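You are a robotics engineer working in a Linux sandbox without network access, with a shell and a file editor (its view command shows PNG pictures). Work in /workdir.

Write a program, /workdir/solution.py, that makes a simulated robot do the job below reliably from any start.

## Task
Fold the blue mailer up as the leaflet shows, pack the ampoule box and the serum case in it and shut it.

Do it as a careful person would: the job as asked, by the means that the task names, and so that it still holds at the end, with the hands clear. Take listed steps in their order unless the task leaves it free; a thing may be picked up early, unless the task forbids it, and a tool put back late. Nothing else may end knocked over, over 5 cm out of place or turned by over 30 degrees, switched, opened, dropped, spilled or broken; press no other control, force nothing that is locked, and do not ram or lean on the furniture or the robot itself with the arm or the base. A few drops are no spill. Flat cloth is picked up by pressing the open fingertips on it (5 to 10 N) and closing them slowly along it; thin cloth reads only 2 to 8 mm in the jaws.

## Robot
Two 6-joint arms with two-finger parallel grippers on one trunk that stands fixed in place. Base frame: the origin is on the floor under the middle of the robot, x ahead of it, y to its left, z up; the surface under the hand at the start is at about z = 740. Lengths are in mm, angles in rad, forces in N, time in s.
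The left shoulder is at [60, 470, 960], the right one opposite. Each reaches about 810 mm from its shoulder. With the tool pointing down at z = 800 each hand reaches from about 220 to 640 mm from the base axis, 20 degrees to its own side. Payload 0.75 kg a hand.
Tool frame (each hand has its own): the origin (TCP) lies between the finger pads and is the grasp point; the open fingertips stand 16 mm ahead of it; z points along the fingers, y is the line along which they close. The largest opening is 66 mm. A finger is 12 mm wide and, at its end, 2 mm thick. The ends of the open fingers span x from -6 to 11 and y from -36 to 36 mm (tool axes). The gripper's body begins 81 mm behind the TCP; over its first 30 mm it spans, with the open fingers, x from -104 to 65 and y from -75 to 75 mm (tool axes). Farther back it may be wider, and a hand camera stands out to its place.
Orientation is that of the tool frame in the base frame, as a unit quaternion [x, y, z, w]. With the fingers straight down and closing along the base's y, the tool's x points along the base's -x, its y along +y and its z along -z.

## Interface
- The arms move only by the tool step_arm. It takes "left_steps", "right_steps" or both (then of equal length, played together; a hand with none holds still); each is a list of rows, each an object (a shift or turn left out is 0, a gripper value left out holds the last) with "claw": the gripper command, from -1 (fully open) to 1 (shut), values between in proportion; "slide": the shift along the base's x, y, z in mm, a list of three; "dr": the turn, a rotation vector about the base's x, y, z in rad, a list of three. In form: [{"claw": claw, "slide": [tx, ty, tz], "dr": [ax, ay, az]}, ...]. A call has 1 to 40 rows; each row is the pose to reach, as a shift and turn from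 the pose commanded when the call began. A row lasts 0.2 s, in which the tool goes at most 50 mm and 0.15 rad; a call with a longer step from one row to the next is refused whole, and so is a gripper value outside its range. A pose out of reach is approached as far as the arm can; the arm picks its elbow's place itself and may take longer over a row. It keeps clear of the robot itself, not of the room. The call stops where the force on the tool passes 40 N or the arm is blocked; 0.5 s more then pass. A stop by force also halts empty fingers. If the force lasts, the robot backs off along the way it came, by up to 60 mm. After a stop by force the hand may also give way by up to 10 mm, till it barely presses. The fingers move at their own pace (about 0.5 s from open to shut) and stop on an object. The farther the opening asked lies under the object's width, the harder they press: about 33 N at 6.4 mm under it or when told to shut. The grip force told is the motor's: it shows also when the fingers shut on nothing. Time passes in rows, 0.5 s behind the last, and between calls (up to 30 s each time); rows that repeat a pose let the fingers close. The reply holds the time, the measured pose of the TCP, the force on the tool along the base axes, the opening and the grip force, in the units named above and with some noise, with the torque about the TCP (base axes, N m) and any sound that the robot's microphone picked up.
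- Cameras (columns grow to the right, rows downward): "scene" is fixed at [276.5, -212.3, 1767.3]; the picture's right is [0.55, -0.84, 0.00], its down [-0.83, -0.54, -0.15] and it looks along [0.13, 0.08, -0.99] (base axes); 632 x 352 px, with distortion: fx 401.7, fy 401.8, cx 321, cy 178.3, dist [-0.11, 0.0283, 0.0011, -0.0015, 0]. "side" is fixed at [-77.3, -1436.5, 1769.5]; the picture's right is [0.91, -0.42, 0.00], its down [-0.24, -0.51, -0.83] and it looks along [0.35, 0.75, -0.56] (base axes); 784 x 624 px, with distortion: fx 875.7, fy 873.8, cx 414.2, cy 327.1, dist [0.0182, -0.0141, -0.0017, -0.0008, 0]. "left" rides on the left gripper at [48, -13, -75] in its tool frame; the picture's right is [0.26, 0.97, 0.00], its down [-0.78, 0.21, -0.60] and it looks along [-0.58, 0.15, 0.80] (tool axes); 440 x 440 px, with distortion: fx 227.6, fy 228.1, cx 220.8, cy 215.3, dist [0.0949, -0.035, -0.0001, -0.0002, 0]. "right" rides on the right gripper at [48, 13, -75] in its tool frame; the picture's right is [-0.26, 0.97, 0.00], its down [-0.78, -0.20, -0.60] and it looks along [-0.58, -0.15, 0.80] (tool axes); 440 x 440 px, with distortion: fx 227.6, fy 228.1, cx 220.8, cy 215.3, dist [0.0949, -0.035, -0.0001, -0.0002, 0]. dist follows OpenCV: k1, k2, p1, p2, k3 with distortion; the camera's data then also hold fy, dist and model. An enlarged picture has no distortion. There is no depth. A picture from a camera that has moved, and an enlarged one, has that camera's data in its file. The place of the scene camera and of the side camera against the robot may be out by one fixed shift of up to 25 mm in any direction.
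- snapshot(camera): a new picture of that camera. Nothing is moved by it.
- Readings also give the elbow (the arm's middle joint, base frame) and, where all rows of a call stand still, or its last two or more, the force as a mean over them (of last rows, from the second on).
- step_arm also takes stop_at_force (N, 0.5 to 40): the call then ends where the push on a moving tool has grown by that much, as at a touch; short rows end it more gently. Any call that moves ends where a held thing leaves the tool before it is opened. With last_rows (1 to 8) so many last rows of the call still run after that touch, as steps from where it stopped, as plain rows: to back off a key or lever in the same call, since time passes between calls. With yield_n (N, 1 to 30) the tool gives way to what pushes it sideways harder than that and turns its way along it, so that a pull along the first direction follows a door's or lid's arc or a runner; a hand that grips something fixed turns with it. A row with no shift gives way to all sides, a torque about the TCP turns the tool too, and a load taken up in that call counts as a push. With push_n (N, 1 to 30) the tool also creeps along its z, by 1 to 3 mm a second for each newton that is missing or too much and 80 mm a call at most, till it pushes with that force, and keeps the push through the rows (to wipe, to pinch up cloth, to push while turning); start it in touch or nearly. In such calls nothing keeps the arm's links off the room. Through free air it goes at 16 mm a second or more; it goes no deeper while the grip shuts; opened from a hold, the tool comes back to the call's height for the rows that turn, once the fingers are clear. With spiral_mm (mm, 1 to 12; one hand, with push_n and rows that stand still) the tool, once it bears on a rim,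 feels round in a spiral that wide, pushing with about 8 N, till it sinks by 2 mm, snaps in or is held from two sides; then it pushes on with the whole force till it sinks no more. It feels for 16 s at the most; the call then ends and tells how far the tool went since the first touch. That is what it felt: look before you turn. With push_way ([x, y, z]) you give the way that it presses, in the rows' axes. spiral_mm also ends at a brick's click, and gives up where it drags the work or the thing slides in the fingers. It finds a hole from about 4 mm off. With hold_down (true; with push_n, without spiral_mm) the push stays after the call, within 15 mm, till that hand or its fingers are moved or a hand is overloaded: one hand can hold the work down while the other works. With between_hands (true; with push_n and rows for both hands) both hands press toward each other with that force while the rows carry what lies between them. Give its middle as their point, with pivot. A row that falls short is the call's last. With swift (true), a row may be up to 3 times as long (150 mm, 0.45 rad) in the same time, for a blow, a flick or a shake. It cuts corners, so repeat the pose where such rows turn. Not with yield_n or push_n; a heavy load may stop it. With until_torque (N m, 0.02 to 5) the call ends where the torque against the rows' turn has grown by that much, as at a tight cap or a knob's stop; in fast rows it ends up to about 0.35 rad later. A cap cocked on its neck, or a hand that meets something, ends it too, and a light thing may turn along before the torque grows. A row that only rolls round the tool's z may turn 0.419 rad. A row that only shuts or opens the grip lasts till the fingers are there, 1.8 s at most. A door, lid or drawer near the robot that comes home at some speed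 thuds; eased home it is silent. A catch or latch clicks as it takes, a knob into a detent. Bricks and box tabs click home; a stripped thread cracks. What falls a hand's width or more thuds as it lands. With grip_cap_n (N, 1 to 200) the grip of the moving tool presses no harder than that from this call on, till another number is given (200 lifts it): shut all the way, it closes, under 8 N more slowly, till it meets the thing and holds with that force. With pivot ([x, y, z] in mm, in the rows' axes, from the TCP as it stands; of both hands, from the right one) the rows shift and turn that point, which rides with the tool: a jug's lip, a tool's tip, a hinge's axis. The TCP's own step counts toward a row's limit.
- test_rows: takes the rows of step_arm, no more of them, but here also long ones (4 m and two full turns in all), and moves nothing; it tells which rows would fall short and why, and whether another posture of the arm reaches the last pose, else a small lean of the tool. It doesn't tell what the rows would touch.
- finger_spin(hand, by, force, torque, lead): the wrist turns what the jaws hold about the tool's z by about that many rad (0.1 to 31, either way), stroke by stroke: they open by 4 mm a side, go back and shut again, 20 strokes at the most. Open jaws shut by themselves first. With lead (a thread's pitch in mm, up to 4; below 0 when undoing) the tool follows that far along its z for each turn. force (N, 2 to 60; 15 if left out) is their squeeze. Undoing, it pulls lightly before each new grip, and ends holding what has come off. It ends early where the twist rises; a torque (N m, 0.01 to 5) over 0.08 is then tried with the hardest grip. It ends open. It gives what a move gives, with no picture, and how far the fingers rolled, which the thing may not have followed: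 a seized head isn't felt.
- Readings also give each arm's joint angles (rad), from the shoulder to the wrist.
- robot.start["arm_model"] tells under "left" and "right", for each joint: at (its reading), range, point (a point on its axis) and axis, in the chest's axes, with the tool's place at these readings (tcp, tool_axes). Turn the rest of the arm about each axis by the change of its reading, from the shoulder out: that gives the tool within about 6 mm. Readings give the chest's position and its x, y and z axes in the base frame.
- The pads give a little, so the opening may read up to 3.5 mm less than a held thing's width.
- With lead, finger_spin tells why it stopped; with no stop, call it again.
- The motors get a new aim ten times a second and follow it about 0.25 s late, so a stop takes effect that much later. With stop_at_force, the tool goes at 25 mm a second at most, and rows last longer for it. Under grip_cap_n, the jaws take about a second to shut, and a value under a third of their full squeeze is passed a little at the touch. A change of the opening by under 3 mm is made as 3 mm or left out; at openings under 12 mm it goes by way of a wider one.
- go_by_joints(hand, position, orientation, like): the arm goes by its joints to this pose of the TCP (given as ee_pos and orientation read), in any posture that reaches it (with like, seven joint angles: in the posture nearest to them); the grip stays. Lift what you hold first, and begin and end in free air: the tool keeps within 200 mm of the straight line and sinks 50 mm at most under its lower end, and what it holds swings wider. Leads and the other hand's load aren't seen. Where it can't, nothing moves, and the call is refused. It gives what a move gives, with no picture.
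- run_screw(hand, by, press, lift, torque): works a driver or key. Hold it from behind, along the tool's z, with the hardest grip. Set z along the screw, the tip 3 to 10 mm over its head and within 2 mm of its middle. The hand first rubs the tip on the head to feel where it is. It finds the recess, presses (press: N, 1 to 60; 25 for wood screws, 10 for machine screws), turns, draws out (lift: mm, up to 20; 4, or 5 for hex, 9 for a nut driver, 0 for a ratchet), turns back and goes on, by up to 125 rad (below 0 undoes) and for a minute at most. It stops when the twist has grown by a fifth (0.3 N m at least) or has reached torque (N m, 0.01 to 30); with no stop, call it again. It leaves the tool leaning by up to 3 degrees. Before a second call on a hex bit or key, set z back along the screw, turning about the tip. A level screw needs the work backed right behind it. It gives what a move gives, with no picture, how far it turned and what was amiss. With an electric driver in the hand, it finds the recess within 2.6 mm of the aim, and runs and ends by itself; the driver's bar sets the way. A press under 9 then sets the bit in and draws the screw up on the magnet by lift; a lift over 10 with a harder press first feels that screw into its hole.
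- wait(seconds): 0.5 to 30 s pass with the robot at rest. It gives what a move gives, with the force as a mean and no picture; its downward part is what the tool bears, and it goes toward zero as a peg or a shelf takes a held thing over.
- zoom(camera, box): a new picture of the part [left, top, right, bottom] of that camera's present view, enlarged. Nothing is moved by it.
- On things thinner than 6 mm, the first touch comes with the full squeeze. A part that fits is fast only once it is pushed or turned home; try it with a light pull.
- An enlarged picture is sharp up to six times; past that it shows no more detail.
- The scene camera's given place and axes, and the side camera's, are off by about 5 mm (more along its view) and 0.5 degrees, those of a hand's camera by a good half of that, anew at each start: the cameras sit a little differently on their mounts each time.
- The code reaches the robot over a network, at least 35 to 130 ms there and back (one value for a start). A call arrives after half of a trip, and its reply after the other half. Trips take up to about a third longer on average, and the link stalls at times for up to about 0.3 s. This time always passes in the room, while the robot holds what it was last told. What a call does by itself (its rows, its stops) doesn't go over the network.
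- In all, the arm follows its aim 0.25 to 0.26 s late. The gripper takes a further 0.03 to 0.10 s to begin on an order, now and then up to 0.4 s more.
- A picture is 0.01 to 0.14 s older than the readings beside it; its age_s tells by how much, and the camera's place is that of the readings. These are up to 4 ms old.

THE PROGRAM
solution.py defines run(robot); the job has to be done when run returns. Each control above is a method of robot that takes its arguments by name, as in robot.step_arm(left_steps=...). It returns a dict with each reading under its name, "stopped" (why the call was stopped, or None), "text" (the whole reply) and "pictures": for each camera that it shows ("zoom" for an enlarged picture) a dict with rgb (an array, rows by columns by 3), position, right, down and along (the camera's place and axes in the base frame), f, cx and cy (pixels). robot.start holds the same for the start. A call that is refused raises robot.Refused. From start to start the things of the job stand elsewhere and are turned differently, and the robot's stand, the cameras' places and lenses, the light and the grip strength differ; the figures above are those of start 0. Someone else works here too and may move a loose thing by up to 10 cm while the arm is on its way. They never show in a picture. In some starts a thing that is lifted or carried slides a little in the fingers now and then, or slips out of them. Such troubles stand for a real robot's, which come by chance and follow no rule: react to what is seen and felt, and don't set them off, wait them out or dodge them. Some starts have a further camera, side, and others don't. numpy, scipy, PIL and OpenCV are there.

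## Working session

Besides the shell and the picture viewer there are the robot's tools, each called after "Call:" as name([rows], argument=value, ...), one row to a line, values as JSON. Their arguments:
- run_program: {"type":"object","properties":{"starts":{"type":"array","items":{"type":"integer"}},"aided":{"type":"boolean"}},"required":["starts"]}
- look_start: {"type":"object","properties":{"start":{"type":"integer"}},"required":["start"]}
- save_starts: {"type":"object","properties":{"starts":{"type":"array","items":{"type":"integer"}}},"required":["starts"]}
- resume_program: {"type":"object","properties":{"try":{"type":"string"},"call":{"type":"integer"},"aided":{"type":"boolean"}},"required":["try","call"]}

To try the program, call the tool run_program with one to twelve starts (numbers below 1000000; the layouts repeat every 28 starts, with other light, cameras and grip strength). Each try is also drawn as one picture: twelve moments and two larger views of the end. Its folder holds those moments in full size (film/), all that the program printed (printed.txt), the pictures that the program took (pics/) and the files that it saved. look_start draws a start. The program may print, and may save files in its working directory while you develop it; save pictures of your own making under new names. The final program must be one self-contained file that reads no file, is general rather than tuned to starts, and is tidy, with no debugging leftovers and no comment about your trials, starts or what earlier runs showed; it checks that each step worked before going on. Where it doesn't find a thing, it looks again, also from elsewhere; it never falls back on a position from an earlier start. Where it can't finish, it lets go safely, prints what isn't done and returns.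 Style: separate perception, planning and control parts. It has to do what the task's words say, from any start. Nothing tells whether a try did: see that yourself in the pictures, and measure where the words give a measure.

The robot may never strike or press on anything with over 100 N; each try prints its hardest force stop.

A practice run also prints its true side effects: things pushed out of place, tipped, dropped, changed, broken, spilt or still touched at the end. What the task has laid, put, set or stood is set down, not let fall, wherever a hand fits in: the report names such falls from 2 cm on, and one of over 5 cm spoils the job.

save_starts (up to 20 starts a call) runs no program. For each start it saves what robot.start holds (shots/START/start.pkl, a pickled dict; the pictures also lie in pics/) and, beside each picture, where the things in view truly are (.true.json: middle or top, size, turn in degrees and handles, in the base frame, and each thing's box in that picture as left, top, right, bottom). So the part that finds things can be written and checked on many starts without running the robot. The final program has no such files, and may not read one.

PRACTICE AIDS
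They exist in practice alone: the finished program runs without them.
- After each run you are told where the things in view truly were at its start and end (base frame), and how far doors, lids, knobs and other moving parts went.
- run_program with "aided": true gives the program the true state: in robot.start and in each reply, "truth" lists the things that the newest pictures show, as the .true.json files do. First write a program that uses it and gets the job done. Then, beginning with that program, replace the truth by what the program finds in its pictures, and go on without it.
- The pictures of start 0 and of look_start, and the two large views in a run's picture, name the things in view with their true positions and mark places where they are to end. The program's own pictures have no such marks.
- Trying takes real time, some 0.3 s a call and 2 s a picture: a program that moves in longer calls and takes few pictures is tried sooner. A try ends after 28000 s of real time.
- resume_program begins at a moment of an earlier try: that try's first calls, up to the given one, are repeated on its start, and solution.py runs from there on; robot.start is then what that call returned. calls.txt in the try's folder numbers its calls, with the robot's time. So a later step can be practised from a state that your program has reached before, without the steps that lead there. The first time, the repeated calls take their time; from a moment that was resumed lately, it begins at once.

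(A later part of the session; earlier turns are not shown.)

```bash
cd /workdir/dev/v2; cat f_job.py
```

```text
# ====================================================================== the job

NEAR_PLACE, FAR_PLACE = lying(322, -70, TABLE_Z, -90), lying(382, -58, TABLE_Z, -90)
SPARE_PLACES = {'left': lying(555, 245, TABLE_Z, 45), 'right': lying(400, -470, TABLE_Z, 0)}
WALLS = ('back', 'front')


class Failed(Exception):
    pass


def within(A, B, distance, angle):
    apart = gap(A, B)
    return apart[0] < distance and apart[1] < rad(angle)


class Job:
    """The steps of the job. Each is looked at when it is done, and done again where it has not worked."""

    def __init__(self, robot):
        self.sight = Sight()
        self.rig = Rig(robot, self.sight)
        self.place = NEAR_PLACE
        self.holds = {}
        self.held_at = None
        self.shaken = False
        self.trims = self.seatings = 0
        self.gripped = None

    def stages(self):
        return [('finding the mailer', self.survey), ('making room', self.make_room), ('easing the side flaps', self.ease_flaps),
                ('raising the back wall', self.raise_back), ('folding the front wall', self.fold_front), ('folding the back wall', self.fold_back),
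                ('folding the ears in', self.fold_ears), ('folding the right wall', lambda: self.fold_side('right', 'floor end', 'ears')),
                ('folding the left wall', lambda: self.fold_side('left', 'wall top', 'wall top')),
                ('packing the ampoule box', self.pack_ampoules), ('packing the serum case', self.pack_serum),
                ("folding the lid's flaps", self.fold_lid_flaps), ('shutting the lid', self.shut)]

    def bench(self, hand):
        return Bench(hand, self.sight.mailer)

    # ------------------------------------------------------------------ looking

    def overview(self):
        return self.rig.overview(np.vstack(self.sight.mailer.outlines()))

    def whole_table(self):
        return self.rig.view('scene')

    def find_blank(self):
        view = self.whole_table()
        mailer, share = self.sight.search(view, Mailer(FAR_PLACE))
        if share < 0.4:
            raise Setback('the flat mailer is not in sight')
        self.sight.mailer = self.sight.refine([view], mailer, 10, {}, [6, 4, 3]).mailer

    def survey(self):
        """Finds the flat blank, and measures the errors of the arms and cameras by looking at it from many sides."""
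        rig, sight = self.rig, self.sight
        for hand in HANDS:
            rig.anchor(hand)
        sight.grey['scene'] = table_colour([rig.snapshot('scene')])
        for _ in self.attempts(4):
            with self.guarded():
                self.find_blank()
                views = [self.overview()]
                for hand in HANDS:
                    shots = []
                    for q in survey_postures(hand, sight.mailer):
                        rig.swing(hand, joint_line(rig.joints(hand), q), OPEN)
                        shots.append((rig.snapshot(hand), rig.read_joints(hand)))
                    rig.swing(hand, joint_line(rig.joints(hand), posture(hand, rest_pose(hand))))
                    sight.grey[hand] = table_colour([cam for cam, _ in shots])
                    views += [View(hand, cam, sight.grey[hand], joints) for cam, joints in shots]
                if sight.calibrate(views + [self.overview()]):
                    return

    def look(self, hand, parts=()):
        """Measures the mailer with the scene camera and a free hand's; the named creases may stand anywhere."""
        names = [self.bench(hand).name(part) for part in parts]
        for _ in range(3):
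            guess, views, found = self.sight.mailer, [], False
            for T in self.rig.room(hand).vantages(guess.middle(names or ['base'])):
                self.rig.travel(hand, T, OPEN)
                views = (views or [self.overview()]) + [self.rig.view(hand)]
                fit = self.sight.follow(views, self.sight.mailer, [crease_ways(name) for name in names], self.whole_table)
                if fit.share() > 0.55:
                    self.sight.mailer, found = fit.mailer, not any(fit.amiss(*carried_by([name])) for name in names)
                if fit.sure(names) or len(views) > 3 or not within(self.sight.mailer.T, guess.T, 30, 15):
                    break
            if not found:
                raise Setback('the mailer is not clearly seen')
            if within(self.sight.mailer.T, guess.T, 30, 15):
                return

    def make_sure_unmoved(self):
        """Checks with the scene camera alone that the mailer lies where it did."""
        fit = self.sight.follow([self.overview()], self.sight.mailer, [], self.whole_table)
        if fit.share() < 0.55:
            raise Setback('the mailer is not clearly seen')
        if not within(fit.mailer.T, self.sight.mailer.T, 7, 3):
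            self.sight.mailer = fit.mailer
            raise Setback('the mailer has moved')

    def find(self, name):
        """Looks for a thing to pack from one place after another."""
        for hand, T in lookouts(HANDS if name == 'ampoule box' else HANDS[::-1]):
            self.rig.travel(hand, T, OPEN)
            views = [self.whole_table(), self.rig.view(hand)]
            near = self.sight.spot(views, name)
            block = None if near is None else self.sight.block(views, name, near)
            if block is not None:
                return block
            self.rig.travel(hand, rest_pose(hand))
        raise Setback('the %s is not in sight' % name)

    def inspect(self, hand, name, near):
        block = self.sight.block([self.rig.overview(near[None], 80), self.rig.view(hand)], name, near)
        if block is None:
            raise Setback('the %s is not where it was' % name)
        return block

    # ------------------------------------------------------------------ attempts

    def attempts(self, count):
        self.trouble = 'it did not come out right'
        yield from range(count)
        raise Failed(self.trouble)

    @contextlib.contextmanager
    def guarded(self):
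        """After a setback, takes the hands away, so that the attempt can be made again."""
        try:
            yield
        except (Setback, Unreachable) as trouble:
            self.trouble, self.shaken = str(trouble), True
            self.withdraw()

    def withdraw(self):
        """Sets down what is carried, lets go and takes both hands to their rest poses."""
        rig = self.rig
        for hand in sorted(HANDS, key=lambda hand: hand in self.holds):
            if rig.load[hand] is not None:
                with contextlib.suppress(Setback, Unreachable):
                    self.set_aside(hand, 100)
            loosen = [] if hand in self.holds else [Stroke(shifted(rig.pose(hand), UP * 2), rig.opening(hand) + 12, pace=20, dwell=2)]
            self.forget_hold(hand)
            rig.load[hand] = None
            for _ in range(3):
                with contextlib.suppress(Setback, Unreachable):
                    if rig.room(hand).clearance(rig.pose(hand), rig.opening(hand)) < 15:
                        strokes, loosen = loosen + plan_release(rig.pose(hand)), []
                        rig.perform(hand, strokes)
                    rig.travel(hand, rest_pose(hand), OPEN)
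                    rig.anchor(hand)
                    break

    # ------------------------------------------------------------------ holding and moving the mailer

    def forget_hold(self, hand):
        """Ears that are let go spring back, and so do the walls, unless the other side is rolled."""
        if self.holds.pop(hand, None) == 'ears':
            self.expect(hand, {'back ear': 77, 'front ear': 75})
            if self.bench(OTHER[hand]).angle('outer') < 80:
                self.expect(hand, {'back': 59, 'front': 60})

    def release(self, hand):
        if hand in self.holds:
            self.rig.perform(hand, plan_release(self.rig.pose(hand), 35 if self.holds[hand] == 'ears' else 10))
            self.forget_hold(hand)
        self.rig.travel(hand, rest_pose(hand), OPEN)

    def release_both(self):
        for hand in sorted(HANDS, key=lambda hand: hand in self.holds):
            self.release(hand)

    def press(self, hand, hold, T):
        plan = plan_hold(T, hold)
        self.rig.approach(hand, plan)
        if not self.holds:
            self.make_sure_unmoved()
        self.rig.perform(hand, plan[1:])
        self.holds[hand], self.held_at = hold, self.sight.mailer.T

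    def square(self, distance=13, angle=4.5):
        """Slides the mailer to its place under both hands, if it is farther from there than given; after a setback, less is allowed."""
        if self.shaken:
            self.look('right')
            self.shaken, distance, angle = False, 8, 3
        for _ in range(4):
            if within(self.sight.mailer.T, self.place, distance, angle):
                return
            grips, moves = plan_slide(self.sight.mailer, self.place)
            if not grips or len(grips) == 1 and within(self.sight.mailer.T, self.place, distance, 180):
                return
            self.release_both()
            for hand, (hold, T) in grips.items():
                self.press(hand, hold, T)
            self.rig.play({hand: self.rig.stroke_rows(hand, Stroke([move @ T for move in moves], push=-UP * 12)) for hand, (_, T) in grips.items()})
            self.sight.mailer = self.sight.mailer.placed(moves[-1] @ self.sight.mailer.T)
            self.release_both()
            self.look('right')

    def move_to(self, place):
        self.place = place
        for _ in self.attempts(4):
            with self.guarded():
                self.look('right')
                return self.square(9, 3)

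    def holding(self, hand, hold):
        slipped = hold == 'ears' and self.bench(hand).upright() < 78
        return self.holds == {hand: hold} and within(self.held_at, self.sight.mailer.T, 9, 4) and not slipped

    def hold(self, hand, hold):
        """Has one hand hold the mailer in the given way, unless it already does."""
        if not self.holding(hand, hold):
            self.release_both()
            self.square()
            if hold == 'ears':
                self.cinch(hand)
            else:
                self.press(hand, hold, hold_pose(self.bench(hand), hold)[0])

    def cinch(self, hand):
        self.hold(OTHER[hand], 'floor middle')
        self.look(hand, WALLS)
        self.work(hand, plan_cinch, {'back': 87, 'front': 87, 'back ear': 100, 'front ear': 100})
        self.holds[hand], self.trims = 'ears', 0
        self.release(OTHER[hand])

    def trim(self, hand):
        self.rig.perform(hand, plan_trim(self.bench(hand), self.rig.target(hand), self.rig.opening(hand)))
        self.expect(hand, {'back': 87, 'front': 87})
        self.trims += 1

    # ------------------------------------------------------------------ folding

    def expect(self, hand, angles):
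        bench = self.bench(hand)
        self.sight.mailer = bench.mailer.folded({bench.name(part): angle for part, angle in angles.items()})

    def work(self, hand, planner, outcome, *args):
        plan = planner(self.bench(hand), *args)
        self.rig.approach(hand, plan)
        self.rig.perform(hand, plan[1:])
        self.expect(hand, outcome)

    def fold(self, hand, hold, parts, done, act, count=7):
        """While the other hand holds the mailer, the hand acts on the named creases until a look shows that they are done."""
        for attempt in self.attempts(count + 1):
            with self.guarded():
                self.hold(OTHER[hand], hold)
                self.look(hand, parts)
                if done(self.bench(hand)):
                    return
                if attempt < count and self.holding(OTHER[hand], hold):
                    act(self.bench(hand))

    def ease_flap(self, hand, hold):
        self.fold(hand, hold, ['outer'], lambda bench: bench.lift('inner', 221.6, 0) > 8,
                  lambda bench: self.work(hand, plan_pry, {'top': 8, 'inner': 4}, 'inner'))

    def ease_flaps(self):
        for hand in HANDS:
            self.ease_flap(hand, 'floor side')

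    def raise_back(self):
        for _ in self.attempts(3):
            if self.bench('right').lift('wing', 134.8, 192) < 7:
                self.fold('right', 'lid', ['wing'], lambda bench: bench.lift('wing', 134.8, 192) > 7,
                          lambda bench: self.work('right', plan_pry, {'wing': 12}, 'wing'))
            self.fold('right', 'floor front', ['back', 'wing'], lambda bench: bench.angle('back') > 24 or bench.lift('wing', 134.8, 192) < 5,
                      lambda bench: self.work('right', plan_back, {'back': 35}, 96))
            if self.sight.mailer.angles['back'] > 24:
                return self.move_to(FAR_PLACE)

    def fold_front(self):
        def act(bench):
            if bench.angle('front') < 7:
                self.work('right', plan_pry, {'front': 14}, 'front')
            else:
                self.work('right', plan_front, {'front': 69})

        self.fold('right', 'floor back', ['front'], lambda bench: bench.angle('front') > 58, act, 10)

    def fold_back(self):
        self.fold('right', 'inner wall', ['back', 'wing'], lambda bench: bench.angle('back') > 56,
                  lambda bench: self.work('right', plan_back, {'back': 65}, 142))

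    def fold_ears(self):
        for hand, wall in itertools.product(HANDS[::-1], WALLS):
            self.fold(hand, 'floor middle', [wall, wall + ' ear'], lambda bench: bench.angle(wall + ' ear') > 64,
                      lambda bench: self.work(hand, plan_ear, {wall + ' ear': 75}, wall))

    def raise_side(self, hand, hold):
        def act(bench):
            if bench.lift('inner', 221.6, 0) < 5:
                self.work(hand, plan_pry, {'top': 8, 'inner': 4}, 'inner')
            else:
                self.work(hand, plan_raise_side, {'outer': 45, 'top': 25, 'inner': 9})

        self.fold(hand, hold, ['outer'], lambda bench: bench.angle('outer') > 30, act)

    def roll(self, hand):
        """Rolls a side flap, and squeezes it and presses it down if its two walls have come between the fingers."""
        rig, bench = self.rig, self.bench(hand)
        rig.clicks = self.seatings = 0
        self.work(hand, plan_roll_side, {'outer': 48, 'top': 60, 'inner': 40})
        if rig.opening(hand) > 24:
            rig.perform(hand, plan_squeeze(bench))
        caught = rig.opening(hand) < 24
        if caught:
            self.expect(hand, {'outer': 90, 'top': 86, 'inner': 94, 'back ear': 90, 'front ear': 90, 'back': 88, 'front': 89})
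            rig.perform(hand, plan_latch(bench))
        rig.perform(hand, plan_unhand_side(bench, 30 if caught else 56))

    def roll_side(self, hand, hold):
        """Works on a raised side flap until it is rolled and pressed down, and both its tabs have been heard to click."""
        def done(bench):
            return rolled(bench) and self.seatings >= (1 if self.rig.clicks >= 2 else 4)

        def act(bench):
            if rolled(bench):
                self.seatings += 1
                self.work(hand, plan_seat, {}, self.seatings - 1)
            elif bench.angle('wing') > 4:
                self.work(hand, plan_bend_wing, {'wing': 0}, -10 - bench.angle('wing'))
            elif hold != 'ears' or walls_ready(bench, 0.6 * self.trims):
                self.roll(hand)
            elif self.trims < 3:
                self.trim(OTHER[hand])
            else:
                self.release_both()

        self.rig.clicks = self.seatings = 0
        self.fold(hand, hold, [*WALLS, 'outer', 'wing'], done, act, 22)

    def fold_side(self, hand, first_hold, second_hold):
        self.raise_side(hand, first_hold)
        self.roll_side(hand, second_hold)

    def fold_wing(self, hand):
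        def act(bench):
            if bench.angle('wing') < 24:
                top = 72 if bench.angle('tuck') > 20 else 104
                self.work(hand, plan_bend_wing, {'wing': top / 2}, top)
            else:
                self.work(hand, plan_wing, {'wing': 95}, 2 if bench.angle('wing') < 70 else 25)

        self.fold(hand, 'wall top, aslant', ['lid', 'wing'], lambda bench: bench.angle('wing') > 86, act)

    def fold_lid_flaps(self):
        self.fold_wing('left')
        self.fold('right', 'wall top, aslant', ['lid', 'tuck'], lambda bench: bench.angle('tuck') > 45,
                  lambda bench: self.work('right', plan_tuck, {'tuck': 56}))
        self.fold_wing('right')

    def shut(self):
        for _ in self.attempts(6):
            with self.guarded():
                if lid_lean(self.bench('right')) > 72:
                    self.work('right', plan_press_lid, {'lid': 90})
                else:
                    self.close_lid()
                self.release_both()
                self.rig.wait(5)
                self.look('right', ['lid', 'tuck'])
                if lid_lean(self.bench('right')) > 86:
                    return

    def close_lid(self):
        self.hold('left', 'wall top, aslant')
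        self.look('right', ['lid', 'tuck'])
        guide, home = plan_shut(self.bench('right'))
        self.rig.approach('right', guide + home)
        self.rig.perform('right', guide[1:])
        self.rig.perform('left', plan_release(self.rig.pose('left')))
        self.holds.clear()
        self.rig.perform('right', home)
        self.sight.mailer = self.sight.mailer.folded({'lid': 90, 'tuck': 90, 'left wing': 90, 'right wing': 90})

    # ------------------------------------------------------------------ the things to pack

    def pick(self, name):
        """Grips a thing and lifts it a little; gives the hand that holds it."""
        rig, block = self.rig, self.find(name)
        hand = 'left' if block.T[1, 3] > self.sight.mailer.T[1, 3] else 'right'
        self.release(OTHER[hand])
        way = easiest_way(hand, block)
        opening = OPEN if self.sight.mailer.distance(block.T[None, :3, 3])[0] > 20 else block.size[1] + 8
        rig.travel(hand, shifted(grasp_pose(block, way), UP * 90), opening)
        for height in (30, 0):
            seen = self.inspect(hand, name, block.T[:3, 3]).facing(block)
            if not within(seen.T, block.T, 30, 25):
                raise Setback('the %s has moved' % name)
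            block = seen
            rig.perform(hand, [Stroke(shifted(grasp_pose(block, way), UP * height), pace=10, settle=height > 0)])
        rig.perform(hand, [Stroke(grasp_pose(block, way), block.size[1] - 6, dwell=4)])
        rig.load[hand] = Block(inv(rig.pose(hand)) @ block.T, block.size)
        self.gripped = rig.load[hand], rig.view(hand)
        return hand

    def check_load(self, hand):
        """Makes sure that the hand still holds its load, and measures how that has slid in the fingers."""
        rig = self.rig
        if abs(rig.opening(hand) - rig.load[hand].size[1]) > 4.5:
            rig.load[hand] = None
            raise Setback('the %s hand holds nothing' % hand)
        rig.load[hand] = self.sight.slid(*self.gripped, rig.view(hand)) or rig.load[hand]

    def over(self, hand, place, height):
        """The tool's pose with its load at that height over a place; in the box the hand has to lean away from the lid."""
        self.check_load(hand)
        leans = (8, 24) if within(place, self.sight.mailer.T, 60, 181) else (-8, 30)
        return shifted(placing_pose(hand, self.rig.load[hand], place, leans), UP * height)

    def carry(self, hand, place, height):
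        """Brings the load over a place, from the robot's side."""
        rig = self.rig
        rise = self.over(hand, place, height)[2, 3] - rig.target(hand)[2, 3]
        rig.perform(hand, [Stroke(shifted(rig.target(hand), UP * rise), pace=15)])
        rig.travel(hand, shifted(self.over(hand, place, height), -EX * 28))
        rig.perform(hand, [Stroke(self.over(hand, place, height - 15), pace=10, settle=True)])

    def set_down(self, hand, place):
        rig = self.rig
        rig.perform(hand, [Stroke(self.over(hand, place, 28), pace=12)])
        T = self.over(hand, place, 0)
        rig.perform(hand, [Stroke(shifted(T, UP * 10), pace=8), Stroke(T, pace=4)])
        rig.load[hand] = None
        rig.perform(hand, [Stroke(T, rig.opening(hand) + 7, dwell=3), Stroke(shifted(T, UP * 40), pace=10), Stroke(shifted(T, UP * 100), pace=25)])

    def set_aside(self, hand, height):
        self.carry(hand, SPARE_PLACES[hand], height)
        self.set_down(hand, SPARE_PLACES[hand])

    def make_room(self):
        """Sets aside what lies where the blank and the hands have to go, and slides the blank within reach of both hands."""
        for name in GOODS:
            for _ in self.attempts(5):
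                with self.guarded():
                    if not in_the_way(self.find(name)):
                        break
                    hand = self.pick(name)
                    self.set_aside(hand, 70)
                    self.release(hand)
        self.move_to(NEAR_PLACE)

    def packed(self, hand, name, X):
        """Where a thing lies in the box, in the mailer's frame."""
        block = self.inspect(hand, name, apply(self.sight.mailer.T, [X, 4, 12]))
        return Block(inv(self.sight.mailer.T) @ block.T, block.size)

    def pack(self, name, X):
        for _ in self.attempts(6):
            with self.guarded():
                self.release_both()
                self.square()
                self.look('left' if X < 0 else 'right')
                hand, place = self.pick(name), self.sight.mailer.T @ lying(X, 4, BOARD, 90)
                self.carry(hand, place, 100)
                self.make_sure_unmoved()
                self.set_down(hand, place)
                block = self.packed(hand, name, X)
                if leaves_room(block):
                    return block

    def pack_ampoules(self):
        block = self.pack('ampoule box', -27)
        for _ in self.attempts(4):
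            with self.guarded():
                self.release('left')
                self.look('right')
                self.work('right', plan_shove, {}, block.corners()[:, 0].max(), -18)
                self.look('right')
                block = self.packed('right', 'ampoule box', -44)
                if block.corners()[:, 0].max() < -11:
                    return

    def pack_serum(self):
        self.pack('serum case', 24)


def run(robot):
    job = Job(robot)
    stages = job.stages()
    for number, (name, stage) in enumerate(stages):
        try:
            stage()
        except Exception as trouble:
            print('Stopped while %s: %s.' % (name, trouble))
            print('Not done: %s.' % '; '.join(name for name, _ in stages[number:]))
            break
    else:
        print('The mailer is folded, packed and shut.')
        job.withdraw()
```

```bash
cd /workdir/dev/v2; cat d_plan.py
```

```text
# ====================================================================== planning

OPEN, SHUT = 66.0, 0.0
WALL_TOP = 65.0


class Unreachable(Exception):
    pass


def shell(near, far, pitch=11.0):
    """Points on the sides and ends of a tapered block between two rectangles (x0, x1, y0, y1, z)."""
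    near, far, out = np.array(near, float), np.array(far, float), []
    layers = math.ceil(abs(near[4] - far[4]) / pitch) + 1
    for k, t in enumerate(np.linspace(0, 1, layers)):
        x0, x1, y0, y1, z = near + t * (far - near)
        xs, ys = (np.linspace(a, b, math.ceil(abs(b - a) / pitch) + 1) for a, b in ((x0, x1), (y0, y1)))
        out += [(x, y, z) for x in xs for y in ys if k in (0, layers - 1) or x in (x0, x1) or y in (y0, y1)]
    return np.array(out)


FINGER = np.vstack([shell((-3, 8, 0, 2, 16), (-23, 25, 5, 26, -32)), shell((-31, 31, 7, 26, -46), (-27, 27, 7, 26, -80), 16)])
PALM = np.vstack([shell((-25, 25, -75, 75, -81), (-25, 25, -75, 75, -111), 17), shell((-104, -25, -25, 25, -81), (-104, -25, -25, 25, -135), 17),
                  shell((25, 65, -25, 25, -72), (25, 65, -25, 25, -100), 17), shell((-35, 35, -35, 35, -111), (-35, 35, -35, 35, -220), 24)])
BRICK = shell((-0.5, 0.5, -0.5, 0.5, -0.5), (-0.5, 0.5, -0.5, 0.5, 0.5), 0.2)


def hull(T, opening):
    finger = FINGER + [0, opening / 2, 0]
    return apply(T, np.vstack([finger, finger * [1, -1, 1], PALM]))


def posture(hand, T):
    """The joint angles for a pose; the wrist is always bent the same way, so that it never passes through its straight line."""
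    for q in ARMS[hand].solutions(T):
        if q[4] > 0 and ARMS[hand].margin(q) > 0.02:
            return q
    raise Unreachable('the %s hand cannot reach where it has to' % hand)


def off_fixtures(pts):
    """How far points are from the robot's stand, the leaflet, and the things at the table's left end."""
    x, y, z = (pts - UP * TABLE_Z).T
    return np.min([np.maximum(x - 183, z - 92), 640 + z / 4 - x, np.maximum(330 - y, z - 90)])


def ease(hand, poses):
    """How freely the arm takes the poses: 1 where it is clear of the fixtures, its full stretch, its limits and a straight wrist."""
    arm = ARMS[hand]
    try:
        path = [posture(hand, T) for T in poses]
    except Unreachable:
        return -9.0
    slack = [(arm.upper + arm.fore - np.linalg.norm(arm.links(q)[1] - arm.shoulder)) / 20 for q in path]
    return min(1.0, *slack, *(min(arm.margin(q) / 0.15, q[4] / 0.4) for q in path), *(off_fixtures(hull(T, OPEN)) / 15 for T in poses))


def joint_line(a, b, step=0.07):
    n = max(1, math.ceil(np.max(np.abs(b - a) * [1, 1, 1, 0.6, 0.6, 0.55]) / step))
    return a + (b - a) * (np.arange(1, n + 1) / n)[:, None]


def bearing(azimuth):
    return np.array([math.cos(rad(azimuth)), math.sin(rad(azimuth)), 0.0])


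def pointing(azimuth, tilt, roll, lean=0.0):
    """Tool rotation: the fingers tilt from straight down towards the azimuth and close across it (roll 0, 180) or along it (90)."""
    along = bearing(azimuth) * math.sin(rad(tilt)) - UP * math.cos(rad(tilt))
    return rot(EX, rad(lean)) @ rot(along, rad(roll)) @ axes(along, bearing(azimuth - 90))


def rest_pose(hand):
    return frame(pointing(0, 0, 180), [330, SIDE[hand] * 430, 1020])


def lookouts(hands):
    """Hands and poses from which to look over the table."""
    for x, y, roll in ((330, 430, 180), (400, 330, 90), (400, 330, 270), (300, 150, 180)):
        for hand in hands:
            yield hand, frame(pointing(0, 0, roll), [x, SIDE[hand] * y, 1020])


class Room:
    """What a hand keeps clear of on its way: the table with what stands on and round it, the mailer and the other hand."""
    MARGIN = 25.0
    DETOURS = ((0, 50), (60, 30), (0, 120), (130, 40), (100, 120), (200, 20), (200, 100), (0, 200))

    def __init__(self, hand, mailer, other_hand, load):
        self.hand, self.mailer, self.other_hand = hand, mailer, cKDTree(other_hand)
        self.load = np.zeros((0, 3)) if load is None else apply(load.T, BRICK * load.size)

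    def clearance(self, T, opening):
        pts = np.vstack([hull(T, opening), apply(T, self.load)])
        table, other = pts[:, 2].min() - TABLE_Z - 25, self.other_hand.query(pts, distance_upper_bound=80)[0].min() - 12
        return min(table, other, off_fixtures(pts), self.mailer.distance(pts).min() if self.mailer else np.inf)

    def shortfall(self, path, opening):
        """By what share of its margin a joint path comes too near to something; near its ends it may be as near as they are."""
        poses = [ARMS[self.hand].forward(q) for q in path]
        have = np.array([self.clearance(T, opening) for T in poses])
        gone = np.cumsum([0] + [gap(A, B) @ np.array([1, 80]) for A, B in zip(poses, poses[1:])])
        need = np.minimum(self.MARGIN, np.minimum(have[0] + 0.1 * gone, have[-1] + 0.1 * (gone[-1] - gone)) - 3)
        return np.max((need - have) / np.maximum(need, 8))

    def route(self, start, goal, opening):
        """A joint path from one posture to another: straight if that is free, else by a wider way."""
        arm, best = ARMS[self.hand], None
        for (out, up), ends in [((0, 0), []), *itertools.product(self.DETOURS, ([start, goal], [goal], [start]))]:
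            try:
                stops = [start, *(posture(self.hand, shifted(arm.forward(q), [0, SIDE[self.hand] * out, up])) for q in ends), goal]
            except Unreachable:
                continue
            path = np.vstack([start] + [joint_line(a, b) for a, b in zip(stops, stops[1:])])
            found = self.shortfall(path, opening), path[1:]
            best = found if best is None or found[0] < best[0] else best
            if best[0] <= 0:
                break
        if best[0] > 0.7:
            raise Unreachable('the %s hand has no free way' % self.hand)
        return best[1]

    def vantages(self, focus):
        """Poses from which the hand's camera sees a point well, the best first."""
        best = ((70, 23, 260), (115, 23, 260), (45, 15, 250), (90, 5, 250), (80, 15, 310), (60, 0, 290))
        for azimuth, tilt, distance in (*best, *itertools.product((40, 85, 15), (28, 12, 40), (300, 380))):
            R = pointing(-SIDE[self.hand] * azimuth, tilt, 180)
            T = frame(R, focus - R @ (np.array([-0.42, 0.11 * SIDE[self.hand], 0.9]) * distance + [48, -13 * SIDE[self.hand], -75]))
            if ease(self.hand, [T]) > 0.7 and self.clearance(T, OPEN) > self.MARGIN:
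                yield T


def survey_postures(hand, mailer, count=8):
    """Postures, as unlike each other as may be, in which the hand's camera looks at the flat blank."""
    arm, found = ARMS[hand], []
    for X, Y, height in ((20, -20, 190), (20, 70, 190), (130, -20, 190), (130, 70, 190), (150, 20, 230), (190, -20, 200), (90, 150, 220), (200, 60, 250)):
        if height > 190 and len(found) >= 3 * count:
            break
        for azimuth, tilt, roll in itertools.product(range(0, 360, 60 if height == 190 else 30), (10, 40), range(0, 360, 45)):
            R = pointing(azimuth, tilt, roll)
            along = R @ [-0.58, 0.15 * SIDE[hand], 0.8]
            T = frame(R, apply(mailer.T, [-SIDE[hand] * X, Y, 0]) + along / min(along[2], -0.1) * height - R @ [48, -13 * SIDE[hand], -75])
            if along[2] < -0.78 and T[2, 3] > TABLE_Z + 90 and 290 < T[0, 3] < 500:
                found += [q for q in arm.solutions(T) if arm.margin(q) > 0.2 and q[4] > 0.45 and abs(q[3]) < 1.3 and abs(q[5]) < 2.4]
    if len(found) < count:
        raise Unreachable('the %s hand cannot look at the mailer' % hand)
    found, chosen = np.array(found), [posture(hand, rest_pose(hand))]
    for _ in range(count):
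        chosen.append(found[np.argmax(np.min([np.linalg.norm((found - q) * [2, 1, 1, 1.5, 1.5, 0.6], axis=1) for q in chosen], axis=0))])
    return sorted(chosen[1:], key=lambda q: q[5] * SIDE[hand])


class Stroke:
    """Poses for a hand to pass, with the opening of the fingers and the force that they are to exert (one, or one for each pose).

    With a pace, the poses are corners of a path that is taken in steps of that length. The last pose is held for dwell more rows.
    settle marks an end in free air, where the arm's sag can be measured; cap limits the grip.
    A plan is a list of strokes; the first one is reached by any free way."""

    def __init__(self, poses, opening=None, push=None, pace=None, dwell=0, settle=False, cap=200):
        self.poses = poses if isinstance(poses, list) else [poses]
        self.opening, self.push, self.pace, self.dwell, self.settle, self.cap = opening, push, pace, dwell, settle, cap


class Bench:
    """The mailer as one hand works on it: plans are written for the right side and mirrored for the left hand."""

    def __init__(self, hand, mailer):
        self.hand, self.mailer, self.mirror = hand, mailer, np.diag([-SIDE[hand], 1, 1])

    def name(self, part):
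        return part if part in PANELS else self.hand + ' ' + part

    def angle(self, part):
        return self.mailer.angles[self.name(part)]

    def upright(self):
        return min(self.angle('back'), self.angle('front'))

    def on(self, part, point, angles):
        """Where a point of the flat blank gets to when some creases have the given angles."""
        folded = self.mailer.placed(np.eye(4)).folded({self.name(crease): angle for crease, angle in angles.items()})
        return self.mirror @ apply(folded.frames()[self.name(part)], self.mirror @ point)

    def lift(self, part, X, Y):
        """How far a point of the flat blank has risen."""
        return self.on(part, [X, Y, 0], {})[2]

    def vec(self, v):
        return self.mailer.T[:3, :3] @ self.mirror @ np.asarray(v, float)

    def pose(self, R, tip, finger=0.0):
        """The tool's pose with a fingertip, which stands that far along the tool's y, at the given point."""
        flip = self.mirror[0, 0]
        R = self.mirror @ R @ np.diag([1, flip, 1])
        return self.mailer.T @ frame(R, self.mirror @ np.asarray(tip, float) - R @ [2.5, finger * flip, 16])


# Where a hand holds the mailer down: the point, the ways in which the fingers may stand (azimuths, tilts, roll, lean), opening, force.
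HOLDS = {'outer wall': ((135, -10, 3.5), ((150, 180, 210, 240), (5, 12, 20, 28, 36), 180, 0), SHUT, 12),
         'floor side': ((55, 0, 3.5), ((180, 165, 195), (20, 28, 12, 36), 180, 0), OPEN, 15),
         'lid': ((45, 190, 3.5), ((180, 165, 150), (20, 28, 36, 44), 180, 0), OPEN, 15),
         'floor front': ((60, -35, 3.5), ((155, 170, 140), (20, 28, 12), 180, 0), 50, 15),
         'floor back': ((25, 25, 3.5), ((180, 170), (44,), 180, 0), 30, 14),
         'inner wall': ((182, -10, 3.5), ((180, 165, 195), (32, 38, 26), 180, 0), 50, 15),
         'floor middle': ((30, -5, 3.5), ((180,), (0,), 90, 10), 44, 15),
         'floor end': ((45, -3, 3.5), ((180,), (4,), 0, 6), 36, 16),
         'wall top': ((87, -20, WALL_TOP + 1), ((170,), (30, 24), 180, 0), 36, 18),
         'wall top, aslant': ((91, -18, WALL_TOP), ((176,), (48,), 180, 0), 56, 17)}


def hold_pose(bench, hold, then=np.eye(4)):
    """The pose for a hold, and its ease there and after the move 'then'."""
    point, (azimuths, tilts, roll, lean), _, _ = HOLDS[hold]
    found = []
    for tilt, azimuth in itertools.product(tilts, azimuths):
        R = pointing(azimuth, tilt, roll, lean)
        T = bench.pose(R, point + R[:, 0] * 5.5 * np.sign(R[2, 0]))
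        found.append((T, ease(bench.hand, [T, then @ T, shifted(T, UP * 110 - T[:3, 2] * 40)])))
    return max(found, key=lambda pair: pair[1])


def plan_hold(T, hold):
    opening, force = HOLDS[hold][2:]
    return [Stroke(shifted(T, UP * 100 - T[:3, 2] * 40), opening), Stroke(shifted(T, UP * 12), pace=20, settle=True),
            Stroke([shifted(T, UP * 6), T, T, T, T], push=np.outer([0, 0, 0.3, 0.7, 1], -UP * force))]


def plan_release(T, lift=10):
    return [Stroke([shifted(T, UP * lift), shifted(T, UP * lift - T[:3, 2] * 110)], pace=20)]


def slide_moves(mailer, place):
    """Moves that take the mailer to a place, keeping it as far from the leaflet as its start and its goal allow."""
    def near_edge(T):
        return np.vstack(mailer.placed(T).outlines())[:, 0].min()

    way, first, last = line(mailer.T, place, 8, 0.04), near_edge(mailer.T), near_edge(place)
    shares = np.minimum(np.arange(1, len(way) + 1) / len(way) * (2 if last < first else 1), 1)
    return [shifted(T, EX * (first + (last - first) * share - near_edge(T))) @ inv(mailer.T) for T, share in zip(way, shares)]


def plan_slide(mailer, place):
    """For each hand the hold and its pose, and the moves that slide the mailer to a place; a hand alone only shifts it."""
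    def grips(moves):
        found = {}
        for hand in HANDS:
            bench = Bench(hand, mailer)
            if not 10 < bench.angle('outer') < 80:
                hold = 'outer wall' if bench.angle('outer') < 10 else 'wall top'
                T, freedom = hold_pose(bench, hold, moves[-1])
                found.update({hand: (hold, T)} if freedom > 0.2 else {})
        return found, moves

    both = grips(slide_moves(mailer, place))
    return both if len(both[0]) == 2 else grips(slide_moves(mailer, frame(mailer.T[:3, :3], (place[:3, 3] + mailer.T[:3, 3]) / 2)))


def plan_pry(bench, flap):
    """Breaks a flat flap's crease: one finger nicks the edge off the table, then gets under it and lifts it."""
    edge, azimuth, length, top, finger, grip = {'inner': ((221.6, 0, 0), 180, 63, 48, 1, 4), 'wing': ((134.8, 192, 0), 180, 53, 31, 1, 4),
                                                'front': ((30, -121, 0), 90, 62, 39, -1, 6)}[flap]
    R, out = pointing(azimuth, 9, 90 * finger), -bearing(azimuth)

    def at(angle, off, up=0.0):
        arc = (out * math.cos(rad(angle)) + UP * math.sin(rad(angle))) * (length + off)
        return bench.pose(R, edge - out * length + arc + UP * (1.5 + up), 33 * finger)

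    plan, inward = [Stroke(at(0, 15, 80), OPEN)], -bench.vec(out)
    for cap, angles in ((grip, [2, 4]), (grip + 1, np.linspace(3, top, 9))):
        plan += [Stroke(at(0, 6, 10), pace=15, dwell=2, settle=True),
                 Stroke([at(0, 4, up) for up in (4, 0, -1.5, -1.5)], push=np.outer([0, 0, 1, 2], -UP)),
                 Stroke(at(0, 3, -1.5), 44, push=inward * 1.5 - UP * 3, dwell=4, cap=cap),
                 Stroke([at(angle, 2) for angle in angles], push=inward * 2.5, cap=cap),
                 Stroke(at(angles[-1], 10), OPEN, pace=3, dwell=2, cap=cap)]
    return plan + [Stroke(at(top, 15, 40), pace=30)]


def plan_back(bench, top):
    """Folds the back wall, with one finger under the lid's wing."""
    marks, turns = [0, 15, 80, 145], [pointing(180, 55, 90), pointing(180, 55, 90, 15), pointing(180, 45, 0), pointing(180, 45, 0, -5)]

    def at(angle):
        k = max(1, np.searchsorted(marks, angle))
        R = blend(frame(turns[k - 1]), frame(turns[k]), (angle - marks[k - 1]) / (marks[k] - marks[k - 1]))[:3, :3]
        return bench.pose(R, bench.on('lid', [100, 192, -1], {'back': angle, 'lid': min(8, angle)}) + UP * max(0, 5 - 2 * angle), 33)
< truncated lines 289-338 >
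...gers lie on two such points."""
    opening, y = min(OPEN, np.linalg.norm(rear - fore) - 5), unit(rear - fore)
    R = axes(np.cross(y, np.cross(pointing(180, 70.5, 0)[:, 2], y)), -y)
    return bench.pose(R, rear - R @ [14.4, -2.5, -25], -opening / 2), opening


def plan_cinch(bench):
    """Lays the fingers on the top edges of one side's ears and closes them: that stands both walls upright and holds the mailer."""
    back, front, back_ear, front_ear = (bench.angle(part) for part in ('back', 'front', 'back ear', 'front ear'))
    fore = ear_edge(bench, 'front', front, front_ear)
    spanned = next((a for a in np.arange(back, 95) if np.linalg.norm(ear_edge(bench, 'back', a, back_ear) - fore) < 71), 95)

    def hooked(angle, lift, up=0.0):
        rear, way = ear_edge(bench, 'back', angle, back_ear) + UP * up, fore - ear_edge(bench, 'back', spanned, back_ear)
        way[2] = fore[2] + lift + up - rear[2]
        return across(bench, rear, rear + unit(way) * 71)[0]

    closing = [across(bench, ear_edge(bench, 'back', a, b), ear_edge(bench, 'front', c, d) - UP * sink)
               for a, b, c, d, sink in dense([(spanned, back_ear, front, front_ear, 6), (np.interp(spanned, [72, 88], [87, 91]), 100, 88, 100, 0)], 12)]
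    poses, openings = map(list, zip(*closing))
    return [Stroke(shifted(hooked(back, 11, 45), bench.vec([30, 0, 0])), OPEN), Stroke(hooked(back, 11, 10), pace=15, settle=True),
            Stroke([hooked(back, 11, up) for up in (5, 0, 0, 0)], push=np.outer([0, 1, 3, 4], -UP)),
            Stroke([hooked(angle, 11) for angle in np.linspace(back, spanned, 8)], push=-UP * 4),
            Stroke([hooked(spanned, lift) for lift in (7, 3, 0, -3, -6, -6)], push=np.outer([4, 4, 4, 5, 6, 7], -UP)),
            Stroke(poses[1:] + poses[-1:], openings, push=np.outer(np.linspace(8, 14, 13), -UP))]


def walls_ready(bench, leeway):
    """A side flap rolls only between walls that lean out a very little: else it lands on their ears, or on their top edges."""
    return abs(bench.angle('front') - 86.8) < 2.3 + leeway and abs(bench.angle('back') - 87.3) < 2.3 + leeway


def rolled(bench):
    return bench.angle('outer') > 84 and bench.angle('top') + bench.angle('inner') > 165


def plan_trim(bench, T, opening):
    """Moves the cinching fingers, and with them the ears under them, so as to set both walls as a side flap needs them."""
    have = np.array([bench.angle('back'), bench.angle('front')])
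    (A, wide), (B, wanted) = (across(bench, ear_edge(bench, 'back', back), ear_edge(bench, 'front', front))
                              for back, front in (have, have + np.clip([87.3, 86.8] - have, -3, 3)))
    goal = frame(B[:3, :3] @ A[:3, :3].T @ T[:3, :3], T[:3, 3] + B[:3, 3] - A[:3, 3])
    change = math.copysign(max(abs(wanted - wide), 3.2), wanted - wide)
    return [Stroke([blend(T, goal, t) for t in (0.25, 0.5, 0.75, 1)], opening + change if abs(wanted - wide) > 1.9 else None, dwell=2)]


def under_flap(bench, outer, inner, along, off):
    """A point behind a side flap's inner wall; inner is the sum of its two upper creases."""
    return bench.on('inner', [161.1 + along, 0, 1.5 - off], {'outer': outer, 'top': inner / 2, 'inner': inner / 2})


def plan_raise_side(bench):
    """Wedges a finger deep under a side flap and raises the outer wall; then the finger goes up the flap and bends it inward."""
    def at(X, Z, tilt=52):
        return bench.pose(pointing(178, tilt, 90, np.interp(Z, [15, 60], [0, 8])), [X, -15, Z], 33)

    low = np.clip(bench.lift('inner', 221.6, 0) / 2, 3.5, 7)
    raising = [at(93.2 + 86 * math.cos(angle), 1.5 + 86 * math.sin(angle)) for angle in np.radians(np.linspace(8, 95, 22))]
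    keys = [(86, 87, 52), (79, 98, 52), (67, 97, 52), (55, 89, 52), (47, 78, 50), (44, 67, 48)][:6 if bench.upright() > 83 else 4]
    bending = [at(*key) for key in dense(keys, 3)[1:]]
    return [Stroke(at(255, 70), OPEN), Stroke(at(236, low + 8), pace=15, settle=True), Stroke([at(228, low), at(205, low), at(181, 9)], pace=5),
            Stroke(raising + bending), Stroke([at(55, 92), at(85, 112), at(150, 120), at(220, 110)], pace=15)]


def astride(bench, height, opening=9.0, tilt=0.0):
    """The pose with one finger down the outside of an upright side wall, and the other one in the box."""
    return bench.pose(pointing(180, tilt, 90, 14), [96, 0, height], max(opening, 9) / 2)


def plan_roll_side(bench):
    """Rolls a side flap over the ears and down into the box, and ends with its two walls between the fingers.

    A finger behind the inner wall rolls it; a flap that is curled already is stood up by a finger behind its outer wall."""
    def turn(outer, tilt):
        return pointing(np.interp(outer, [30, 70], [170, 180]), tilt, 90, np.interp(outer, [30, 70], [4, 14]))

    def behind(outer, inner, opening=OPEN, off=2.5):
        overhang = 21 * math.tan(rad(max(0, 109 - outer - inner)))
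        tip = under_flap(bench, outer, inner, np.interp(inner, [90, 140], [39, 45]), off + overhang)
        return bench.pose(turn(outer, np.interp(inner, [100, 140], [8, 0])), tip, -opening / 2)

    def forked(outer):
        tip = bench.on('outer', [np.interp(outer, [50, 90], [151, 146]), 0, -1], {'outer': outer})
        return bench.pose(turn(outer, np.interp(outer, [65, 90], [19, 10])), tip, 28)

    first, closing = np.array([bench.angle('outer'), bench.angle('top') + bench.angle('inner')]), [60, 54, 49, 44, 40]
    if first[1] < 75:
        keys = [first + ((90, 95) - first) * share for share in (0, 0.25, 0.5, 0.75, 1)] + [(90, 120), (90, 140)]
        path, near = [behind(*key) for key in dense(keys, 3)], [shifted(behind(*first, off=25), UP * 25), behind(*first, off=12)]
        opening, down = OPEN, [behind(90, 140, opening) for opening in closing]
    else:
        path = [forked(outer) for outer in np.linspace(first[0], 90, 12)]
        near = [shifted(path[0], bench.vec([8, 0, up])) for up in (60, 25)]
        path, opening, closing = [shifted(path[0], bench.vec([6, 0, 2]))] + path, 56, [56, 52, 48, 44, 40]
        down = [blend(path[-1], behind(90, 140, 40), share) for share in np.linspace(0.2, 1, 5)]
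    squeeze = plan_squeeze(bench)[1]
    return [Stroke(shifted(near[0], bench.vec([15, -5, 35])), opening), Stroke(near, pace=15, settle=True), Stroke(path, pace=15),
            Stroke(down + squeeze.poses, closing + squeeze.opening, push=squeeze.push)]


def plan_squeeze(bench):
    """Eases the grip on a rolled flap and squeezes its two walls together, with the inner fingertip low on the inner one."""
    openings = [36, 32, 28, 24, 20, 16, 12, 8, 4, 0, 0, 0]
    poses = [astride(bench, np.interp(opening, [20, 36], [21, 28]), opening, np.interp(opening, [20, 36], [-6, 0])) for opening in openings]
    return [Stroke(astride(bench, 30, 42), 42, pace=10, dwell=3), Stroke(poses, openings, push=-UP * 2)]


def plan_latch(bench):
    """Presses a squeezed flap down, so that its tabs go into their slots, and eases off."""
    return [Stroke(astride(bench, height, tilt=tilt), push=-UP * force, dwell=2) for height, tilt, force in ((20, -2, 8), (18, 2, 14), (16, 4, 22), (21, 2, 3))]


def plan_unhand_side(bench, opening):
    return [Stroke(astride(bench, 26, opening - 20), opening, pace=30, dwell=3),
            Stroke([astride(bench, 115, opening - 20), shifted(astride(bench, 115), bench.vec([130, -20, 0]))], pace=20)]


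def plan_seat(bench, attempt):
    """Presses a rolled wall's top strip down over the inner wall: first in the middle, then harder over each tab."""
    along, force = ((0, 22), (-24, 26), (24, 26), (0, 29))[attempt % 4]

    def at(Z, X=86.5, Y=along):
        return bench.pose(pointing(180, 0, 90, 14), [X, Y, Z])

    return [Stroke(at(110, 200, -20), SHUT), Stroke([at(105, 130, -10), at(88)], pace=20, settle=True), Stroke(at(76), pace=6, settle=True),
            Stroke([at(70)] + [at(WALL_TOP + 1)] * 6, push=np.outer([0, 0, 0.3, 0.6, 0.8, 1, 1], -UP * force), dwell=1),
            Stroke([at(70), at(100), at(110, 200, -20)], pace=25)]


def plan_pinch_fold(at, first, top, away):
    """Pinches a flap and turns it about its crease; at(angle, off) is the pose for that, drawn off the flap by so much."""
    rest = first + 0.53 * (top - first)
    return [Stroke(shifted(at(first, 35), away), 36), Stroke(at(first, 35), pace=25, settle=True), Stroke(at(first, 0), pace=10),
            Stroke(at(first, 0), SHUT, dwell=3), Stroke([at(angle, 0) for angle in (*np.linspace(first, top, 17)[1:], *np.linspace(top, rest, 8))]),
            Stroke(at(rest, 0), 26, dwell=2), Stroke([at(rest, 32), shifted(at(rest, 32), away)], pace=20)]


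def lid_lean(bench):
    return bench.angle('back') + bench.angle('lid') - 90


def plan_tuck(bench):
    def at(angle, off):
        return bench.pose(pointing(180, 88, 0, angle + lid_lean(bench)), bench.on('tuck', [58 + off, 264.9, 1.5], {'tuck': angle}))

    return plan_pinch_fold(at, bench.angle('tuck'), 112, bench.vec([75, 0, 0]))


def plan_bend_wing(bench, top):
    """Bends a wing with fingers that come from above; they lean away from the tuck where that is bent already."""
    def at(angle, off):
        R = pointing(180 - angle, 27 if bench.angle('tuck') > 20 else 10, 180, lid_lean(bench))
        return bench.pose(R, bench.on('wing', [121, 203 + off, 1.5], {'wing': angle}))

    return plan_pinch_fold(at, bench.angle('wing'), top, bench.vec([80, 0, 0]))


def plan_wing(bench, dwell):
    """Sweeps a wing in and squeezes it flat against the lid, so that it springs back to a right angle."""
    R = pointing(180, 72, 180)

    def at(angle, opening=OPEN):
        point = [81.6 + np.interp(angle, [60, 120], [42, 36]), np.interp(angle, [60, 120], [181, 188]), -2]
        return bench.pose(R, bench.on('wing', point, {'wing': angle}), opening / 2)

    first, aside = bench.angle('wing') - 50, bench.vec([85, 0, 20])
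    squeeze = [(135, 54), (138, 42), (145, 30), (155, 21), (165, 14), (170, 10)]
    leave = [(160, 30), (140, 50), (120, OPEN), (100, OPEN), (85, OPEN), (70, OPEN)]
    return [Stroke(shifted(at(first), aside), OPEN), Stroke(at(first), pace=20, settle=True),
            Stroke([at(angle) for angle in np.linspace(first + 10, 135, 15)]),
            Stroke([at(*key) for key in squeeze + squeeze[-1:]], [opening for _, opening in squeeze] + [SHUT], dwell=dwell),
            Stroke([at(*key) for key in leave], [opening for _, opening in leave]), Stroke(shifted(at(70), aside), pace=25)]


def plan_shut(bench):
    """Two plans: one finger pushes the lid while the other keeps the tuck bent, until that is inside; then the lid is pushed home."""
    def turn(lid):
        return pointing(180, 12, 0, np.interp(lid, [0, 50], [0, 18]))

    def on_lid(lid, Y):
        return bench.on('lid', [20, Y, -1.5], {'lid': lid})

    def span(lid, tuck):
        """The point on the tuck, and the opening and the place on the lid for the other finger."""
        point = bench.on('tuck', [20, 266.9, -1.5], {'lid': lid, 'tuck': tuck})
        ways = np.column_stack([turn(lid)[:, 1], on_lid(lid, 120) - on_lid(lid, 121)])
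        opening, along = np.linalg.solve(ways[1:], (on_lid(lid, 120) - point)[1:])
        return point, np.clip(opening, 20, OPEN), 120 + along

    def forked(lid, tuck, opening=None):
        point, needed, _ = span(lid, tuck)
        return bench.pose(turn(lid), point, -(opening or needed) / 2)

    lid, tuck = bench.angle('lid'), bench.angle('tuck')
    keys = [(lid + 3, 100)] + [key for key in ((lid + 12, 108), (35, 110), (45, 114)) if lid + 11 < key[0] < 50]
    keys = dense(keys + [(max(53, lid + 5), 122), (max(58, lid + 6), 122), (63, 122), (68, 114)], 4)
    _, opening, Y = span(*keys[-1])

    def pushing(lid, opening=OPEN):
        return bench.pose(turn(lid), on_lid(lid, Y), opening / 2)

    first, widen = forked(lid, tuck, 56), np.linspace(opening, OPEN, 3)
    guide = [Stroke(shifted(first, bench.vec([60, 15, 50])), 56), Stroke(shifted(first, UP * 30), pace=20, settle=True),
             Stroke([forked(lid, angle, 56) for angle in np.linspace(tuck, 95, 5)]),
             Stroke([forked(*key) for key in keys], [span(*key)[1] for key in keys])]
    home = [Stroke([pushing(68, opening) for opening in widen], widen), Stroke([pushing(angle) for angle in np.linspace(70, 90, 8)]),
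            Stroke(pushing(90), push=-UP * 8, dwell=15), Stroke([pushing(88), pushing(60)], pace=5), Stroke(shifted(pushing(60), UP * 50), pace=20)]
    return guide, home


def plan_press_lid(bench):
    def at(Z):
        return bench.pose(pointing(180, 0, 90, 10), [0, -42, Z])

    return [Stroke(at(140), 50), Stroke(at(105), pace=20, settle=True), Stroke(at(68), pace=6),
            Stroke([at(66), at(64), at(64), at(64)], push=np.outer([2, 5, 10, 10], -UP)), Stroke([at(66), at(120)], pace=6)]


def grasp_pose(block, way):
    """Fingers across a block's width; way tells which of its ends the hand faces, and how far the hand leans along it."""
    R = rot(UP, rad(heading(block.T) + way[0])) @ pointing(180, 0, 90, way[1])
    return frame(R, block.T[:3, 3] - R @ [2.5, 0, 16] - UP * (block.size[2] / 2 - 3.5))


def placing_pose(hand, load, place, leans):
    """The tool's pose that sets a load on a place, as level as the allowed leans of the hand let it."""
    def pose(turn):
        R = (place @ lying(0, 0, 0, turn) @ inv(load.T))[:3, :3]
        lean = math.asin(R[2, 0])
        R = R @ rot(EY, np.clip(lean, *np.radians(leans)) - lean)
        pts = np.vstack([load.corners(), [[-3, 0, 17], [8, 0, 17]]]) @ R.T
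        return frame(R, place[:3, 3] - [*(R @ load.T[:3, 3])[:2], pts[:, 2].min()])

    return max(map(pose, (0, 180)), key=lambda T: ease(hand, [T, shifted(T, UP * 90)]) + 0.5 * T[0, 0])


def easiest_way(hand, block):
    def merit(way):
        T = grasp_pose(block, way)
        return ease(hand, [T, shifted(T, UP * 100)]) + 0.05 * T[0, 0] + 0.02 * way[1]

    return max(itertools.product((90, -90), (14, 5, -4)), key=merit)


def in_the_way(block):
    """Whether a block lies where the flat blank and the hands beside it have to go."""
    x, y, _ = block.corners().T
    return bool(np.any((y > -365) & (y < np.interp(x, [440, 500], [290, 175]))))


def leaves_room(block):
    """Whether a block, given in the mailer's frame, lies in the box and clear of the lid's flaps."""
    X, Y, Z = block.corners().T
    return np.abs(X).max() < 76 and Y.min() > -53 and Y.max() < 60 and Z.max() < 57 and np.ptp(X) < 66


def plan_shove(bench, start, end):
    """Pushes what lies in the box away from the hand's side, with the back of the shut fingers."""
    def at(X, Z):
        return bench.pose(pointing(180, 8, 90, 14), [X, 4, Z])

    return [Stroke(at(190, 110), SHUT), Stroke([at(start + 15, 100), at(start + 15, 30)], pace=20, settle=True),
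            Stroke([at(start + 12, 11), at(end + 5.5, 11), at(start + 15, 14)], pace=5), Stroke([at(start + 15, 100), at(190, 110)], pace=25)]
```

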